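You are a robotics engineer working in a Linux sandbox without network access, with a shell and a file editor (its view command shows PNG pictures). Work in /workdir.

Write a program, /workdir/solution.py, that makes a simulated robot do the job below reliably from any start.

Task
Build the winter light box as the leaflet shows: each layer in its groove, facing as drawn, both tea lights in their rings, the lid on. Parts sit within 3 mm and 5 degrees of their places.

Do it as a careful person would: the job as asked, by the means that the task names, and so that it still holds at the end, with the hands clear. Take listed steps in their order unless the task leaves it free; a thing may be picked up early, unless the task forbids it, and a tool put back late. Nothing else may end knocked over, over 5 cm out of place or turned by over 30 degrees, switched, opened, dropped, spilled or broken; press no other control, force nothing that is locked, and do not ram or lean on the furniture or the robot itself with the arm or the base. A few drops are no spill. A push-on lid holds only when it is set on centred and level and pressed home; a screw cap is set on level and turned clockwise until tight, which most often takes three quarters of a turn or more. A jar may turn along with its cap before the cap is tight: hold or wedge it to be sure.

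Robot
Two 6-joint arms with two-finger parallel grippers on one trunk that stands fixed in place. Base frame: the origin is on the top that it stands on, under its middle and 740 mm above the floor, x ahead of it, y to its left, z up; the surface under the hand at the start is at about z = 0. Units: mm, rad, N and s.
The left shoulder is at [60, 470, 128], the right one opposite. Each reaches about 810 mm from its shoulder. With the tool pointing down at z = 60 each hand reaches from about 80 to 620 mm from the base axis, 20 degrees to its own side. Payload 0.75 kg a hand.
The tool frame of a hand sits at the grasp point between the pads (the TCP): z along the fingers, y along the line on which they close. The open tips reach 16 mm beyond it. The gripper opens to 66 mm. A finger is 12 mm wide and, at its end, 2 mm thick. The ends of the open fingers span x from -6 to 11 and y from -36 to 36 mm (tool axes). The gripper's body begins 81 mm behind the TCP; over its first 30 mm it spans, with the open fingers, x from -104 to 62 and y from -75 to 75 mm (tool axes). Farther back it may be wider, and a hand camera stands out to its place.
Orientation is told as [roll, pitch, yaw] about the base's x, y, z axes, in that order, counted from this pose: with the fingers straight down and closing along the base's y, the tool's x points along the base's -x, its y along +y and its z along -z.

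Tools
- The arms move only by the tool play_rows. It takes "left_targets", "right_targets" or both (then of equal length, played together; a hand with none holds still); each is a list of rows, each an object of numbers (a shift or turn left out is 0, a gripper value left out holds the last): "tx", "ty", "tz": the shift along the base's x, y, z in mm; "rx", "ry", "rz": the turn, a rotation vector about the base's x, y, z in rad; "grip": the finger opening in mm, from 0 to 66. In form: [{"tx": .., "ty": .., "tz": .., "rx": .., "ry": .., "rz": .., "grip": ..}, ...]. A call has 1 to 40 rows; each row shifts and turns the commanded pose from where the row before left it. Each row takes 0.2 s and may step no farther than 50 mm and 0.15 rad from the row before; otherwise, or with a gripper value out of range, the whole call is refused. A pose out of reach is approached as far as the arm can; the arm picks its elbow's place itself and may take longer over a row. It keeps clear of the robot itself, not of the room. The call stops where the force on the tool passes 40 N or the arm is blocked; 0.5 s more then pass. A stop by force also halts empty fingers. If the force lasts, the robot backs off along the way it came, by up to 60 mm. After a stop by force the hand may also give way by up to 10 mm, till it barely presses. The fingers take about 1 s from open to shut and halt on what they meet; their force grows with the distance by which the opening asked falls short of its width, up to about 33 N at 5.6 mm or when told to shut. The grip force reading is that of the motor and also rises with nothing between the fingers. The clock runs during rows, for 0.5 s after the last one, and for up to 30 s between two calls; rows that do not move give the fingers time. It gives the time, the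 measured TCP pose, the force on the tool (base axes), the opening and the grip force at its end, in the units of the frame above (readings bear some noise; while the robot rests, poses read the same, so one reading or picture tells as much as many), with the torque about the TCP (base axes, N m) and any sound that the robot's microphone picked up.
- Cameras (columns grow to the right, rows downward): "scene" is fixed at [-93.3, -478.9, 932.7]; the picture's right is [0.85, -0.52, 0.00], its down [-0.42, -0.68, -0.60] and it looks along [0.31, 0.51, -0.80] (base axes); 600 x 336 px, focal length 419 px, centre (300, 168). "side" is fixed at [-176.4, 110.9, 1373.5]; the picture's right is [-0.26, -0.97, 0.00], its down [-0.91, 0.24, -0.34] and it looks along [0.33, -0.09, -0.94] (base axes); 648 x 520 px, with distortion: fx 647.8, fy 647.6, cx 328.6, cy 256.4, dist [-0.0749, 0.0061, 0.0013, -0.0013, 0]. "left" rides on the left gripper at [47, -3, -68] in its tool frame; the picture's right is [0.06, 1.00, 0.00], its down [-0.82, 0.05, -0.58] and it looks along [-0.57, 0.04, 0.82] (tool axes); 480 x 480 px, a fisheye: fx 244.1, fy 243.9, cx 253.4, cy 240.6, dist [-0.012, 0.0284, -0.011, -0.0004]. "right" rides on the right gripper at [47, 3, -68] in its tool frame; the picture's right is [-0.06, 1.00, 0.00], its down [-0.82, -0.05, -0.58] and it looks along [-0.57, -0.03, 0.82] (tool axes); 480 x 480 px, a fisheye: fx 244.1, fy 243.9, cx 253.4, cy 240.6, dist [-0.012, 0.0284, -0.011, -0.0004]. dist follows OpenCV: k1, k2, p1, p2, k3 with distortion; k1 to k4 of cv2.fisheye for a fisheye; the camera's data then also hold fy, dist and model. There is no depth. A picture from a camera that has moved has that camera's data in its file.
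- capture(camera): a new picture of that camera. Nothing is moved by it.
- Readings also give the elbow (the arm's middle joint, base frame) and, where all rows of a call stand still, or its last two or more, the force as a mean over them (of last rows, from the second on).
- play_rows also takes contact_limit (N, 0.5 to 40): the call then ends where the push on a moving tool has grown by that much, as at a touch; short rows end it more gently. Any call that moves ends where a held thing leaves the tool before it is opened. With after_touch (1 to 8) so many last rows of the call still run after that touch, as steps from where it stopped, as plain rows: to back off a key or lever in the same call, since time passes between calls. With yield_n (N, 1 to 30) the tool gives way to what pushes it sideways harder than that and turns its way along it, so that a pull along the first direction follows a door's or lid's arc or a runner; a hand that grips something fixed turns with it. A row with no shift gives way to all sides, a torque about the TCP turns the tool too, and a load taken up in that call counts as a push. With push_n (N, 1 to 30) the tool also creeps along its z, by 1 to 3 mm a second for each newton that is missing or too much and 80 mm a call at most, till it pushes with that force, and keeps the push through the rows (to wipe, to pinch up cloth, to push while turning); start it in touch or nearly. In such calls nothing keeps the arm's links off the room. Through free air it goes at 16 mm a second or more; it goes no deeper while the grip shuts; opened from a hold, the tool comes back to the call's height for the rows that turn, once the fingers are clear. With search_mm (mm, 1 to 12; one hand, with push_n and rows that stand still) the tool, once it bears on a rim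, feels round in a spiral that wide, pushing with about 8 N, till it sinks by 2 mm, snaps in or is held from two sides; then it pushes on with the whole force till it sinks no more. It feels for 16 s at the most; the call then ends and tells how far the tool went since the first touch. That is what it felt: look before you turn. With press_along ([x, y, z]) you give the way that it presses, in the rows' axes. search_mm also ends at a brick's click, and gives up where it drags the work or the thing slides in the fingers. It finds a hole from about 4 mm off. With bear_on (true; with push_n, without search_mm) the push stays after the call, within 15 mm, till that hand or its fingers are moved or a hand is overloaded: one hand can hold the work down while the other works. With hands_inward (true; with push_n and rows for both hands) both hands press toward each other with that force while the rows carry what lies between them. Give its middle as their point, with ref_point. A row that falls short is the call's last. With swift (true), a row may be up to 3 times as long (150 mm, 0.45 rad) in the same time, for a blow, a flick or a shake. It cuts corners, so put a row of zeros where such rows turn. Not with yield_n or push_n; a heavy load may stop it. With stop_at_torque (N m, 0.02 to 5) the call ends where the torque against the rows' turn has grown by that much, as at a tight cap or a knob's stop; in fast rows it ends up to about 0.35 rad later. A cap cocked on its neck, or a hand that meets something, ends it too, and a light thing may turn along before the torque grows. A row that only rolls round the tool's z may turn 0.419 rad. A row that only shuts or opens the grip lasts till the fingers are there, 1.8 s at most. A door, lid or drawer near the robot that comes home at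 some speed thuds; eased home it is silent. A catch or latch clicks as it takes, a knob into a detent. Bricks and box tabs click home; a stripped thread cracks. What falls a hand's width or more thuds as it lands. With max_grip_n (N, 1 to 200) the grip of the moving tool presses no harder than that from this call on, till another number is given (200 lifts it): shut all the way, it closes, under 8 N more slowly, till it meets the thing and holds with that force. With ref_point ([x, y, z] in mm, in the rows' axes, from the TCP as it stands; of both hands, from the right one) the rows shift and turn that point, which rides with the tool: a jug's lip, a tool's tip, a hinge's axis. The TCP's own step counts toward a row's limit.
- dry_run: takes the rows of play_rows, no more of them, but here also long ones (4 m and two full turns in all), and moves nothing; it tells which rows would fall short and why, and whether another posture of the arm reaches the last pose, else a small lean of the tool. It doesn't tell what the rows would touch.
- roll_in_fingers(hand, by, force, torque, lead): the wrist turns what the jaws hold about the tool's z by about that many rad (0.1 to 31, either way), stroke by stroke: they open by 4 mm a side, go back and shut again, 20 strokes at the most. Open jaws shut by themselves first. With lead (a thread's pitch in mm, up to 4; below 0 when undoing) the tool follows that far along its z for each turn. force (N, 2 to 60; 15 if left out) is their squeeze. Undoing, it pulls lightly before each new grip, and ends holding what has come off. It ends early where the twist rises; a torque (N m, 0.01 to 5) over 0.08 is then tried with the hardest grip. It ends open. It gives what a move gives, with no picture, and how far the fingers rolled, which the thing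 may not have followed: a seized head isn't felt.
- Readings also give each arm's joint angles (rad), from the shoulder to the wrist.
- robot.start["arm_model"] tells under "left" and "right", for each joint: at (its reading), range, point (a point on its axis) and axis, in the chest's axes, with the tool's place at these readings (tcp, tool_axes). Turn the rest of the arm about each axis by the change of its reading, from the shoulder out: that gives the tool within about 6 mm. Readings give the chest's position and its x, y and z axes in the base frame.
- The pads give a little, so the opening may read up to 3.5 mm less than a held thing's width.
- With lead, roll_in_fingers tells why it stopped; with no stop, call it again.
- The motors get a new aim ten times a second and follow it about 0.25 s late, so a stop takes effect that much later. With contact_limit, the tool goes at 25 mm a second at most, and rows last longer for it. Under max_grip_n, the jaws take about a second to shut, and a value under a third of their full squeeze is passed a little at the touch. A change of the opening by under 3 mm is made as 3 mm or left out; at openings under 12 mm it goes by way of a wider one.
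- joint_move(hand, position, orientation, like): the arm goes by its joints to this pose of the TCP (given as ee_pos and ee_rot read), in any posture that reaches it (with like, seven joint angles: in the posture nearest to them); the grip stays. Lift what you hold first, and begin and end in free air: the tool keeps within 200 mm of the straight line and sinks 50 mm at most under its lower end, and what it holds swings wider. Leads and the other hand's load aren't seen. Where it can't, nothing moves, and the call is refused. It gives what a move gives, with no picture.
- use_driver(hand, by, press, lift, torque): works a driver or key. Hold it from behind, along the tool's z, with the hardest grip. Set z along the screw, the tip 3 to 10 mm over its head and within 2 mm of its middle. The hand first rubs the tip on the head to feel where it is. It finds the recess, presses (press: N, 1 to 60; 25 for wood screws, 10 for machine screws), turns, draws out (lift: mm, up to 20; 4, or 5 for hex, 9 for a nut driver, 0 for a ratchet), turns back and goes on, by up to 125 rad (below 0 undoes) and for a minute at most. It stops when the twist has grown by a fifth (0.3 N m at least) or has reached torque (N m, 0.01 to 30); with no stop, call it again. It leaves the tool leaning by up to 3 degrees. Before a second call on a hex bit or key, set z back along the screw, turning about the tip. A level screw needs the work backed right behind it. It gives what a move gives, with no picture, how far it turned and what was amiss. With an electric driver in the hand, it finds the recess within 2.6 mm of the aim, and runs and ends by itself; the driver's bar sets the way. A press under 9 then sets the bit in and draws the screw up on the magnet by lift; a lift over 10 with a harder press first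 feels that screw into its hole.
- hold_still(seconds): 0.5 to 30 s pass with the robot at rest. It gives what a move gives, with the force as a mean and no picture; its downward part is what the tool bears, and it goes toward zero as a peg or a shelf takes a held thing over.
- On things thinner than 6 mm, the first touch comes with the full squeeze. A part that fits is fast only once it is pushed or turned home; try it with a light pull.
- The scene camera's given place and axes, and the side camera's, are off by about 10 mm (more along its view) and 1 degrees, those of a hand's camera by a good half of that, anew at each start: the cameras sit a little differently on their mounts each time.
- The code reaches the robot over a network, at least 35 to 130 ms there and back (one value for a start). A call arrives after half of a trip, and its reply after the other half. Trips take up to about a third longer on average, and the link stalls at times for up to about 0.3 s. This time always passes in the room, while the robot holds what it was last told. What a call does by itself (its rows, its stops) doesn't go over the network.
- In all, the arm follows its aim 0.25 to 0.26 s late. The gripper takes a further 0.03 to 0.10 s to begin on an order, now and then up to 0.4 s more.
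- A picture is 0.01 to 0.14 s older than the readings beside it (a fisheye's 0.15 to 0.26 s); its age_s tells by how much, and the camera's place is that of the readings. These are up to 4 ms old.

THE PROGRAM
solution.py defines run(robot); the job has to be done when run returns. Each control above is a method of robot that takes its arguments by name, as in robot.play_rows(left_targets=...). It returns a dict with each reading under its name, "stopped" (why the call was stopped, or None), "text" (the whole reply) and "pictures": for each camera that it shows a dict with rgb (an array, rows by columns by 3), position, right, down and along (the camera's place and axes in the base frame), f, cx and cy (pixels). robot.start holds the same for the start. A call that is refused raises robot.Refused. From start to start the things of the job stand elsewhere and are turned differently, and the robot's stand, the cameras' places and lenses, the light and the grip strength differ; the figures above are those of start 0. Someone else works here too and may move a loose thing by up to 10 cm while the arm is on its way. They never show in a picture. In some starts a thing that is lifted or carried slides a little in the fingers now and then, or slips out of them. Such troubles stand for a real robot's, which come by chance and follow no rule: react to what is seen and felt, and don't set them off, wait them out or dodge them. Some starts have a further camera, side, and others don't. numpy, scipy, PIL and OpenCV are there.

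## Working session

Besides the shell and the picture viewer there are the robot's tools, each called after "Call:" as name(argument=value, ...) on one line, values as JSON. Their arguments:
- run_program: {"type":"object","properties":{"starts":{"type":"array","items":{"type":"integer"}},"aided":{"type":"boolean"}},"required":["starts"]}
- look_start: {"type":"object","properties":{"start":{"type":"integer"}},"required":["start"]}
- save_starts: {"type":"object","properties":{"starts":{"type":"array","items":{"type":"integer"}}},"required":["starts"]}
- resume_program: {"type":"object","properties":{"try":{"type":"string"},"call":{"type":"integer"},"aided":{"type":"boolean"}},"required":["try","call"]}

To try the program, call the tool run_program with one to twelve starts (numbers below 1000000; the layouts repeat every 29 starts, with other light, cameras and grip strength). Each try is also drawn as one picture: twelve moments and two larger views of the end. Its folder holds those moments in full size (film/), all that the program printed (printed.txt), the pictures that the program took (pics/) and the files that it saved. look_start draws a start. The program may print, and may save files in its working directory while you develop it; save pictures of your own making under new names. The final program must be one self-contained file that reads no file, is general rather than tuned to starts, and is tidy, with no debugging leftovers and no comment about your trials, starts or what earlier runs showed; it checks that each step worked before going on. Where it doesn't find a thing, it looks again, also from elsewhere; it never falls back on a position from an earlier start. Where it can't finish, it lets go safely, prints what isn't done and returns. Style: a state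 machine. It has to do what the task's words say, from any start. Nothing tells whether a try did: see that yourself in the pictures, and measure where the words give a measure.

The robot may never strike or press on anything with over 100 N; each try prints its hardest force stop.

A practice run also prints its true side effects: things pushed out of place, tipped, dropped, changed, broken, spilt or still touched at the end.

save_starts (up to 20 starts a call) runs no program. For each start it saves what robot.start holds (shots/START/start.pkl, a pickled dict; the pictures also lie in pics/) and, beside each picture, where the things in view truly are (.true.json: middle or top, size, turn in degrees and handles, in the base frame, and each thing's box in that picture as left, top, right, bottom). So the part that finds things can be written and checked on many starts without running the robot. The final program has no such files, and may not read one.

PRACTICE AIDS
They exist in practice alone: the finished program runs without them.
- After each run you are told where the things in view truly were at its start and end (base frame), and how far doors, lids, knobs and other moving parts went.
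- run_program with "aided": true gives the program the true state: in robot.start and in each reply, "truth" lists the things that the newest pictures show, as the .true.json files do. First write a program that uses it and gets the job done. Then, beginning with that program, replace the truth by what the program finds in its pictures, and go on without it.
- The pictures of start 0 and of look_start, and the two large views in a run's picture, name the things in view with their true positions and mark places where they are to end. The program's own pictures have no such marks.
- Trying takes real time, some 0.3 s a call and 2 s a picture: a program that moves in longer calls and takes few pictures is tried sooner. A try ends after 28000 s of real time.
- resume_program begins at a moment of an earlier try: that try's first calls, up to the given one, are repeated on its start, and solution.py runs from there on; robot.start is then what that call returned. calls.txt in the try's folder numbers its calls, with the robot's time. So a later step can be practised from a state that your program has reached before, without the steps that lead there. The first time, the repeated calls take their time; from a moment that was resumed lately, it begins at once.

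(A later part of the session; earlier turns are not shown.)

```bash
cd /workdir; cat > summ2.py <<'E'
import json,glob,os,pickle
import numpy as np
def truth(s):
    T={}
    for c in ['side','scene','left','right']:
        f=f'shots/{s}/pics/000_{c}.true.json'
        if os.path.exists(f):
            for t in json.load(open(f))['things']:
                T[(t['name'],tuple(t['centre']))]=t
    return list(T.values())
if __name__=='__main__':
  for s in range(40):
    T=truth(s)
    st=pickle.load(open(f'shots/{s}/start.pkl','rb'))
    c=[t for t in T if 'grooved' in t['name']][0]
    c0=np.array(c['centre'][:2])
    def rel(t): return tuple(int(v) for v in np.array(t['centre'][:2])-c0)
    print(s,'case',c['centre'][:2],c['yaw'],'L',[(rel(t),t['tilt']) for t in T if 'tea l' in t['name']],'lid',[(rel(t),t['yaw'],t['tilt']) for t in T if 'lid' in t['name']], 'leaf',[(rel(t),t['yaw']) for t in T if 'leaf' in t['name']])
    print('     ',sorted([(t['name'].split()[0],rel(t),int(t['yaw'])) for t in T if 'layer' in t['name']]) if s%8==0 else '', 'scene',np.round(st['pictures']['scene']['position']),st['pictures']['scene']['rgb'].shape,round(st['pictures']['scene']['f']),'side',np.round(st['pictures']['side']['position']),st['pictures']['side']['rgb'].shape,round(st['pictures']['side']['f']),st['pictures']['left']['rgb'].shape,st['pictures']['left']['f'])
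    L=sorted([(t['name'].split()[0],rel(t),int(t['yaw'])) for t in T if 'layer' in t['name']])
    if s==0: L0=L
    elif L!=L0: print('   DIFF',L)
E
python3 summ2.py; pip list 2>/dev/null
```

```text
0 case [225.0, 30.0] -90.0 L [((-99, 298), 0), ((-55, 219), 0)] lid [((-60, -273), -92.0, 0)] leaf [((311, 0), -90.0)]
      [('blue', (103, 200), -90), ('brown', (153, 200), -90), ('green', (53, -200), -90), ('purple', (153, -200), -90), ('red', (103, -200), -90), ('teal', (53, 200), -90), ('white', (3, 200), -90)] scene [ -93. -479.  933.] (336, 600, 3) 419 side [-176.  111. 1374.] (520, 648, 3) 648 (480, 480, 3) 244.1
1 case [225.0, 30.0] -90.0 L [((-120, 285), 13), ((-86, 130), 0)] lid [((-83, -193), -81.0, 0)] leaf []
       scene [ -33. -596.  875.] (336, 600, 3) 453 side [  -6.    9. 1062.] (520, 648, 3) 496 (480, 480, 3) 244.1
2 case [225.0, -20.0] -90.0 L [((-45, 205), 0), ((-40, 132), 0)] lid [((-51, -233), 150.0, 0)] leaf [((311, 0), -90.0)]
       scene [-133.  338.  812.] (336, 600, 3) 462 side [-1460. -1894.  1106.] (520, 648, 3) 648 (480, 480, 3) 244.1
3 case [175.0, -20.0] -90.0 L [((34, 309), 0), ((-105, 123), 0)] lid [((-91, -159), 159.0, 0)] leaf [((311, 0), -90.0)]
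       scene [-320.  545. 1135.] (336, 600, 3) 462 side [-155.  -26.  962.] (520, 648, 3) 648 (480, 480, 3) 244.1
4 case [175.0, 30.0] -90.0 L [((2, 304), 0), ((-69, 302), 0)] lid [((-68, -260), 14.0, 0)] leaf [((311, 0), -90.0)]
       scene [-141. -635.  850.] (336, 600, 3) 418 side [ 1.000e+00 -2.200e+01  1.108e+03] (520, 648, 3) 461 (480, 480, 3) 244.1
5 case [275.0, -70.0] -90.0 L [((-103, 150), 0), ((-102, 319), 0)] lid [((-87, -209), 161.0, 0)] leaf [((305, -31), -90.0)]
       scene [-132.  450.  711.] (336, 600, 3) 361 side [  83. -302.  942.] (520, 648, 3) 534 (480, 480, 3) 244.1
6 case [325.0, -20.0] -90.0 L [((-51, 301), 0), ((-118, -138), 14)] lid [((-96, -280), -145.0, 4)] leaf [((311, 0), -90.0)]
       scene [ 703. -414.  807.] (336, 600, 3) 398 side [  78. -278.  954.] (520, 648, 3) 498 (480, 480, 3) 244.1
7 case [275.0, 80.0] -90.0 L [((-54, 336), 19), ((-81, 168), 0)] lid [((-80, -168), -103.0, 0)] leaf []
       scene [ -30. -618.  839.] (336, 600, 3) 440 side [  95.   -8. 1113.] (520, 648, 3) 548 (480, 480, 3) 244.1
8 case [275.0, -70.0] -90.0 L [((-60, 131), 0), ((65, 314), 0)] lid [((-46, -258), -106.0, 0)] leaf [((311, 0), -90.0)]
      [('blue', (103, 200), -90), ('brown', (153, 200), -90), ('green', (53, -200), -90), ('purple', (153, -200), -90), ('red', (103, -200), -90), ('teal', (53, 200), -90), ('white', (3, 200), -90)] scene [-204. -629.  599.] (336, 600, 3) 458 side [-294.  502.  424.] (520, 648, 3) 648 (480, 480, 3) 244.1
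9 case [225.0, 30.0] -90.0 L [((-121, 52), 12), ((-58, 323), 0)] lid [((-19, -298), -89.0, 0)] leaf []
       scene [-224. -590.  787.] (336, 600, 3) 444 side [ -45.  154. 1049.] (520, 648, 3) 601 (480, 480, 3) 244.1
10 case [225.0, -20.0] -90.0 L [((-40, 320), 0), ((-102, 189), 0)] lid [((-83, -200), -56.0, 0)] leaf [((311, 0), -90.0)]
       scene [-155.  468.  749.] (336, 600, 3) 430 side [313. -19. 991.] (520, 648, 3) 547 (480, 480, 3) 244.1
11 case [275.0, -120.0] -90.0 L [((47, 312), 0), ((-43, 303), 0)] lid [((-83, -177), 95.0, 0)] leaf [((307, 10), -90.0)]
       scene [482. 464. 745.] (336, 600, 3) 388 side [  70. -144.  986.] (520, 648, 3) 596 (480, 480, 3) 244.1
12 case [175.0, 30.0] -90.0 L [((-93, 185), 0), ((-114, 112), 18)] lid [((-87, -261), -136.0, 0)] leaf [((311, 0), -90.0)]
       scene [-239.  356.  943.] (336, 600, 3) 455 side [-114. -267. 1062.] (520, 648, 3) 531 (480, 480, 3) 244.1
13 case [275.0, -70.0] -90.0 L [((-85, 258), 0), ((-47, -121), 0)] lid [((-60, -272), -140.0, 0)] leaf [((311, 0), -90.0)]
       scene [-145.  348.  734.] (336, 600, 3) 446 side [  -66. -1159.   562.] (520, 648, 3) 648 (480, 480, 3) 244.1
14 case [225.0, -20.0] -90.0 L [((-96, 233), 0), ((-101, 130), 0)] lid [((-85, -243), 18.0, 0)] leaf [((311, 0), -90.0)]
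       scene [-89. 331. 835.] (336, 600, 3) 378 side [ -90.  -68. 1301.] (520, 648, 3) 648 (480, 480, 3) 244.1
15 case [175.0, -20.0] -90.0 L [((43, 303), 0), ((205, 282), 13)] lid [((-70, -249), -116.0, 0)] leaf [((311, 0), -90.0)]
       scene [-241.  498.  719.] (336, 600, 3) 460 side [ 324.  159. 1002.] (520, 648, 3) 531 (480, 480, 3) 244.1Traceback (most recent call last):
  File "/workdir/summ2.py", line 15, in <module>
    c=[t for t in T if 'grooved' in t['name']][0]
      ~~~~~~~~~~~~~~~~~~~~~~~~~~~~~~~~~~~~~~~~^^^
IndexError: list index out of range
```

```bash
cd /workdir; mkdir -p view; python3 -c "
import cv2,numpy as np
for k,r in enumerate([range(0,12)]):
    ims=[cv2.resize(cv2.imread(f'shots/{s}/pics/000_scene.png'),(600,336)) for s in r]
    cv2.imwrite('view/m.png',np.vstack([np.hstack(ims[i:i+3]) for i in range(0,12,3)]))
    ims=[cv2.resize(cv2.imread(f'shots/{s}/pics/000_side.png'),(600,480)) for s in range(9)]
    cv2.imwrite('view/m2.png',np.vstack([np.hstack(ims[i:i+3]) for i in range(0,9,3)]))
"
```

```text
(no output)
```

View /workdir/view/m.png

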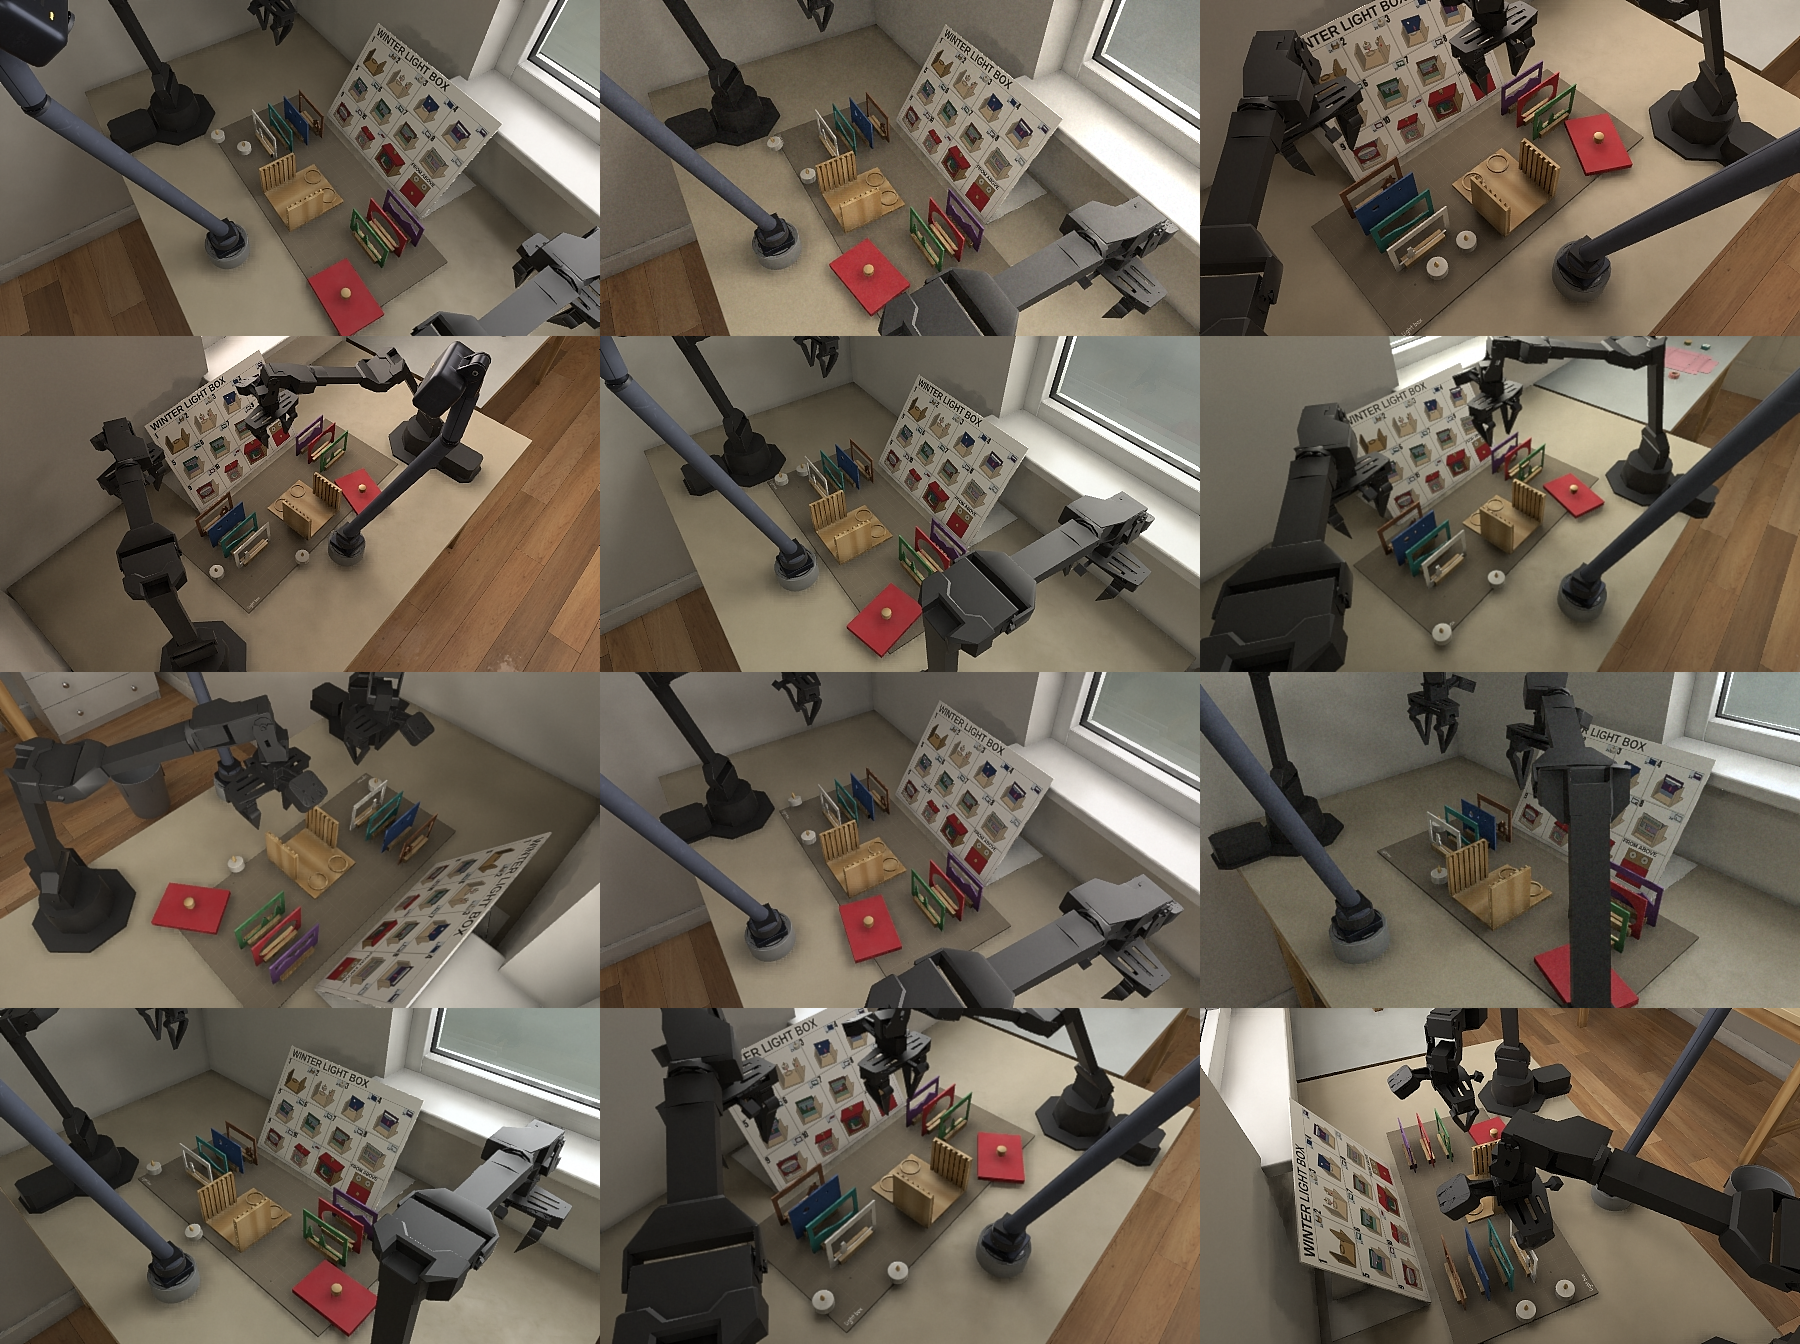

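View /workdir/view/m2.png

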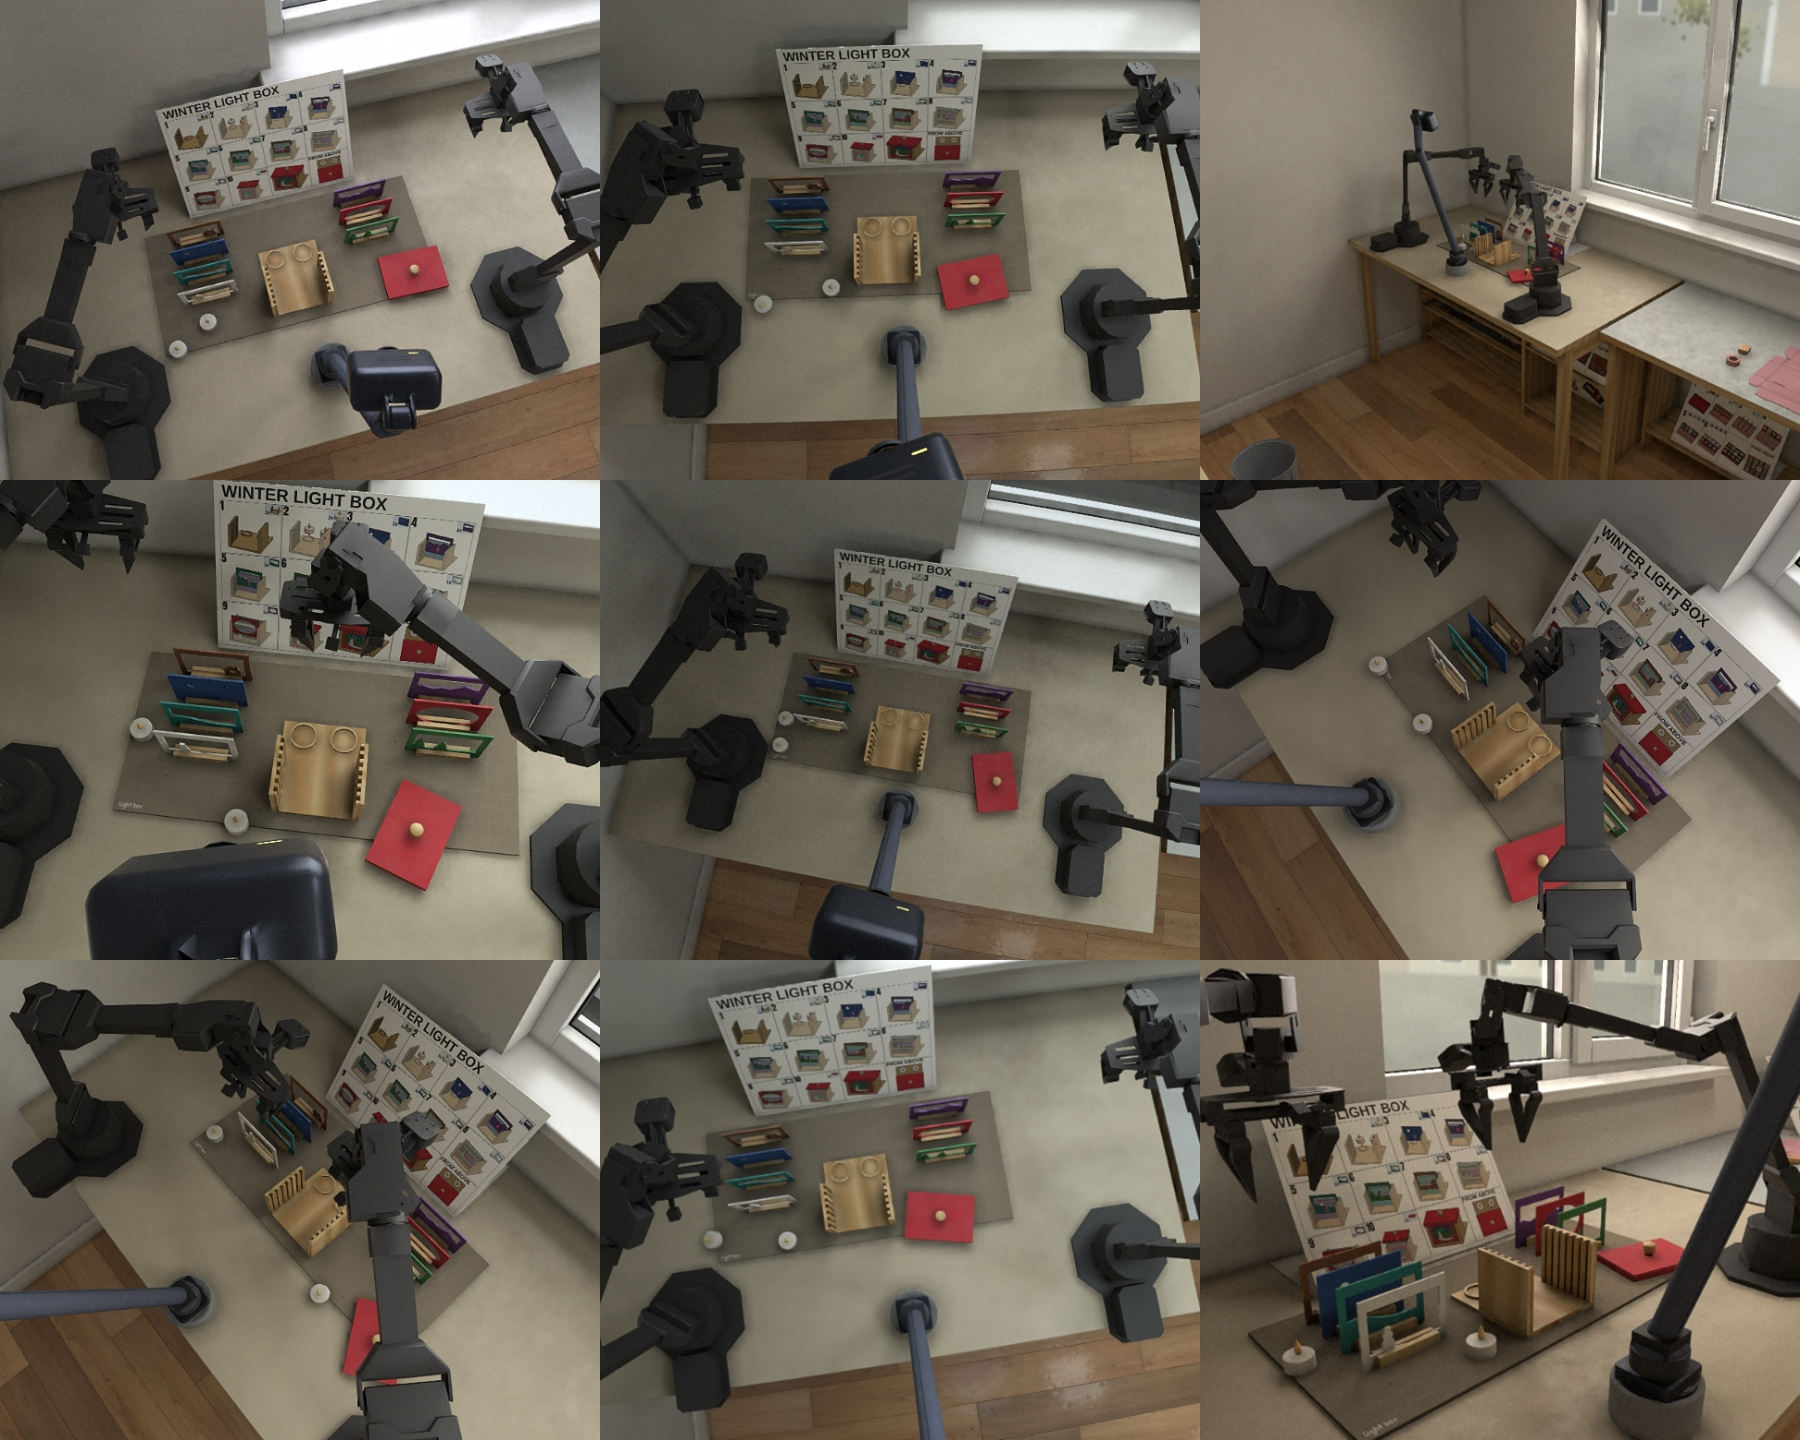

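```bash
cd /workdir; cat > summ2.py <<'E'
import json,glob,os,pickle
import numpy as np
def truth(s):
    T={}
    for c in ['side','scene','left','right']:
        f=f'shots/{s}/pics/000_{c}.true.json'
        if os.path.exists(f):
            for t in json.load(open(f))['things']:
                T[(t['name'],tuple(t['centre']))]=t
    return list(T.values())
if __name__=='__main__':
  for s in range(0,40):
    T=truth(s)
    st=pickle.load(open(f'shots/{s}/start.pkl','rb'))
    c=[t for t in T if 'blue' in t['name']][0]
    c0=np.array(c['centre'][:2])-[103,200]
    def rel(t): return tuple(int(v) for v in np.array(t['centre'][:2])-c0)
    if s>=16: print(s,'case',c0,c['yaw'],'L',[(rel(t),t['tilt']) for t in T if 'tea l' in t['name']],'lid',[(rel(t),t['yaw'],t['tilt']) for t in T if 'lid' in t['name']], 'leaf',[(rel(t),t['yaw']) for t in T if 'leaf' in t['name']],'scene',np.round(st['pictures']['scene']['position']),'side',np.round(st['pictures']['side']['position']))
    L=sorted([(t['name'].split()[0],rel(t),int(t['yaw'])) for t in T if 'layer' in t['name']])
    if s==0: L0=L
    elif L!=L0: print('   DIFF',L)
E
python3 summ2.py; python3 -c "
import numpy,scipy,cv2,PIL
print(numpy.__version__,scipy.__version__,cv2.__version__,PIL.__version__)
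import importlib
for m in ['matplotlib','skimage','sklearn','torch','numba','mujoco']:
    print(m, importlib.util.find_spec(m))
"; which gcc g++
```

```text
16 case [225.  30.] -90.0 L [((-38, 202), 0), ((-21, 307), 0)] lid [((-43, -267), -117.0, 0)] leaf [] scene [-318. -776. 1084.] side [-130. -103. 1047.]
17 case [225. -20.] -90.0 L [((49, 314), 0), ((-115, 188), 17)] lid [((-81, -196), -66.0, 0)] leaf [((311, 0), -90.0)] scene [ 621. -808.  885.] side [-16. 132. 956.]
18 case [275. -70.] -90.0 L [((69, 304), 0), ((-61, 202), 0)] lid [((-62, -266), 40.0, 0)] leaf [((311, 0), -90.0)] scene [ 684. -271.  872.] side [-139. -126. 1307.]
19 case [275.  30.] -90.0 L [((-58, 284), 0), ((-101, 156), 0)] lid [((-106, -184), -34.0, 0)] leaf [((311, 0), -90.0)] scene [ 313. -589.  661.] side [ 100. -130.  983.]
20 case [225. -20.] -90.0 L [((-106, 269), 0), ((-70, 110), 0)] lid [((-57, -221), -104.0, 0)] leaf [((311, 0), -90.0)] scene [-552. -981. 1155.] side [ 272.  -90. 1343.]
21 case [325.  80.] -90.0 L [((-116, 275), 15), ((-116, 186), 16)] lid [((-84, -200), 18.0, 0)] leaf [] scene [-173. -586. 1214.] side [ -93.  271. 1345.]
22 case [225. -20.] -90.0 L [((-39, 272), 0), ((-36, 183), 0)] lid [((-97, -252), -86.0, 0)] leaf [((308, -10), -91.0)] scene [-130.  408.  777.] side [382.  30. 983.]
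23 case [325. -20.] -90.0 L [((-97, 260), 0), ((-80, 116), 0)] lid [((-41, -295), -114.0, 0)] leaf [((307, -4), -90.0)] scene [  208. -1008.   893.] side [ -91. -295. 1282.]
24 case [225. -20.] -90.0 L [((59, 307), 0), ((-38, 125), 0)] lid [((-116, -231), -39.0, 4)] leaf [((307, 1), -90.0)] scene [-229.  430.  719.] side [-106.  227. 1290.]
25 case [225. -20.] -90.0 L [((-83, 338), 17), ((-95, 157), 0)] lid [((-93, -286), -46.0, 4)] leaf [((311, 0), -90.0)] scene [ 540. -658.  647.] side [  30. -147. 1024.]
26 case [275. -70.] -90.0 L [((-96, 163), 0), ((17, 310), 0)] lid [((-75, -215), -102.0, 0)] leaf [((311, 0), -90.0)] scene [-535. -854. 1262.] side [  80. -293.  939.]
27 case [325. -20.] -90.0 L [((-62, 328), 0), ((-114, 169), 18)] lid [((-35, -284), 101.0, 0)] leaf [((311, 0), -90.0)] scene [ -833. -1230.  1476.] side [ 128. -102. 1017.]
28 case [325.  30.] -90.0 L [((-42, 312), 0), ((-119, 94), 13)] lid [((-73, -277), 91.0, 4)] leaf [((310, 17), -90.0)] scene [ 363. -911.  901.] side [ 101. -171.  973.]
29 case [225.  30.] -90.0 L [((-99, 298), 0), ((-55, 219), 0)] lid [((-60, -273), -92.0, 0)] leaf [((311, 0), -90.0)] scene [-273.  549.  650.] side [ -47. -162. 1053.]
30 case [225.  30.] -90.0 L [((-120, 285), 13), ((-86, 130), 0)] lid [((-83, -193), -80.0, 0)] leaf [((311, 0), -90.0)] scene [-176.  540.  690.] side [  51. -160.  949.]
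31 case [225. -20.] -90.0 L [((-45, 205), 0), ((-40, 132), 0)] lid [((-51, -233), 150.0, 0)] leaf [((311, 0), -90.0)] scene [ -722. -1412.  1385.] side [ 16. 120. 955.]
32 case [175. -20.] -90.0 L [((34, 309), 0), ((-105, 123), 0)] lid [((-91, -159), 159.0, 0)] leaf [((311, 0), -90.0)] scene [-236.  429.  853.] side [ 307. -139. 1376.]
33 case [175.  30.] -90.0 L [((2, 304), 0), ((-69, 302), 0)] lid [((-68, -260), 14.0, 0)] leaf [] scene [-172. -525.  942.] side [ -94.  143. 1117.]
34 case [275. -70.] -90.0 L [((-103, 150), 0), ((-102, 319), 0)] lid [((-87, -209), 161.0, 0)] leaf [((305, -31), -90.0)] scene [-89. 491. 700.] side [ -43. -273. 1293.]
35 case [325. -20.] -90.0 L [((-51, 301), 0), ((-118, -138), 14)] lid [((-96, -280), -145.0, 4)] leaf [((311, 0), -90.0)] scene [  230. -1031.   819.] side [  44. -156.  971.]
36 case [275.  80.] -90.0 L [((-54, 336), 19), ((-81, 168), 0)] lid [((-80, -168), -103.0, 0)] leaf [((311, 0), -90.0)] scene [ -90. -564.  858.] side [  38.   45. 1100.]
37 case [275. -70.] -90.0 L [((-60, 131), 0), ((65, 314), 0)] lid [((-46, -258), -106.0, 0)] leaf [((311, 0), -90.0)] scene [-95. 355. 814.] side [  81. -180.  999.]
38 case [225.  30.] -90.0 L [((-121, 52), 12), ((-58, 323), 0)] lid [((-19, -298), -89.0, 0)] leaf [((311, 0), -90.0)] scene [-385. -595. 1166.] side [  -4.  -98. 1081.]
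39 case [225. -20.] -90.0 L [((-40, 320), 0), ((-102, 189), 0)] lid [((-83, -200), -56.0, 0)] leaf [((311, 0), -90.0)] scene [-152.  433.  778.] side [ -67. -129.  942.]
2.3.5 1.16.1 4.12.0 12.3.0
matplotlib None
skimage None
sklearn None
torch None
numba None
which: no g++ in (/usr/local/sbin:/usr/local/bin:/usr/sbin:/usr/bin:/sbin:/bin)
```

Call:
look_start(start=8)

```text
time_s: 0.0
left_ee_pos: [343.5, 238.1, 239.1]
left_ee_rot: [0.014, 0.016, -0.004]
left_contact_force: [0.1, -0.6, -0.4]
left_ft_torque: [-0.03, -0.01, -0.02]
left_opening: 65.9
left_grasp_force: 0.0
left_joint angles: [0.686, 0.038, 0.0, 1.489, 0.0, 1.637, 0.682]
left_elbow: [115.0, 425.1, 425.9]
right_ee_pos: [340.5, -87.0, 236.8]
right_ee_rot: [-0.018, 0.012, 0.007]
right_contact_force: [0.7, 0.0, 1.4]
right_ft_torque: [-0.05, 0.02, -0.01]
right_opening: 65.9
right_grasp_force: 0.1
right_joint angles: [0.937, 0.461, 0.0, 0.887, 0.0, 1.817, 0.93]
right_elbow: [170.0, -319.0, 370.1]
chest position: [0.2, 0.0, 127.9]
chest axes: [[1.0, 0.0, 0.0], [0.0, 1.0, 0.0], [0.0, 0.0, 1.0]]
pictures: runs/003_start8/pics/000_scene.png, runs/003_start8/pics/000_right.png, runs/003_start8/pics/000_left.png, runs/003_start8/pics/000_side.png
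```

```bash
cd /workdir; python3 -c "
import cv2,numpy as np
ims=[]
for s in [0,2,3,5,6,8,11,13]:
    ims+= [cv2.imread(f'shots/{s}/pics/000_left.png'),cv2.imread(f'shots/{s}/pics/000_right.png')]
cv2.imwrite('view/m.png',np.vstack([np.hstack(ims[i:i+4]) for i in range(0,16,4)]))
im=cv2.imread('shots/8/pics/000_side.png'); cv2.imwrite('view/a.png',cv2.resize(im,None,fx=2.5,fy=2.5,interpolation=cv2.INTER_CUBIC))
"
```

```text
(no output)
```

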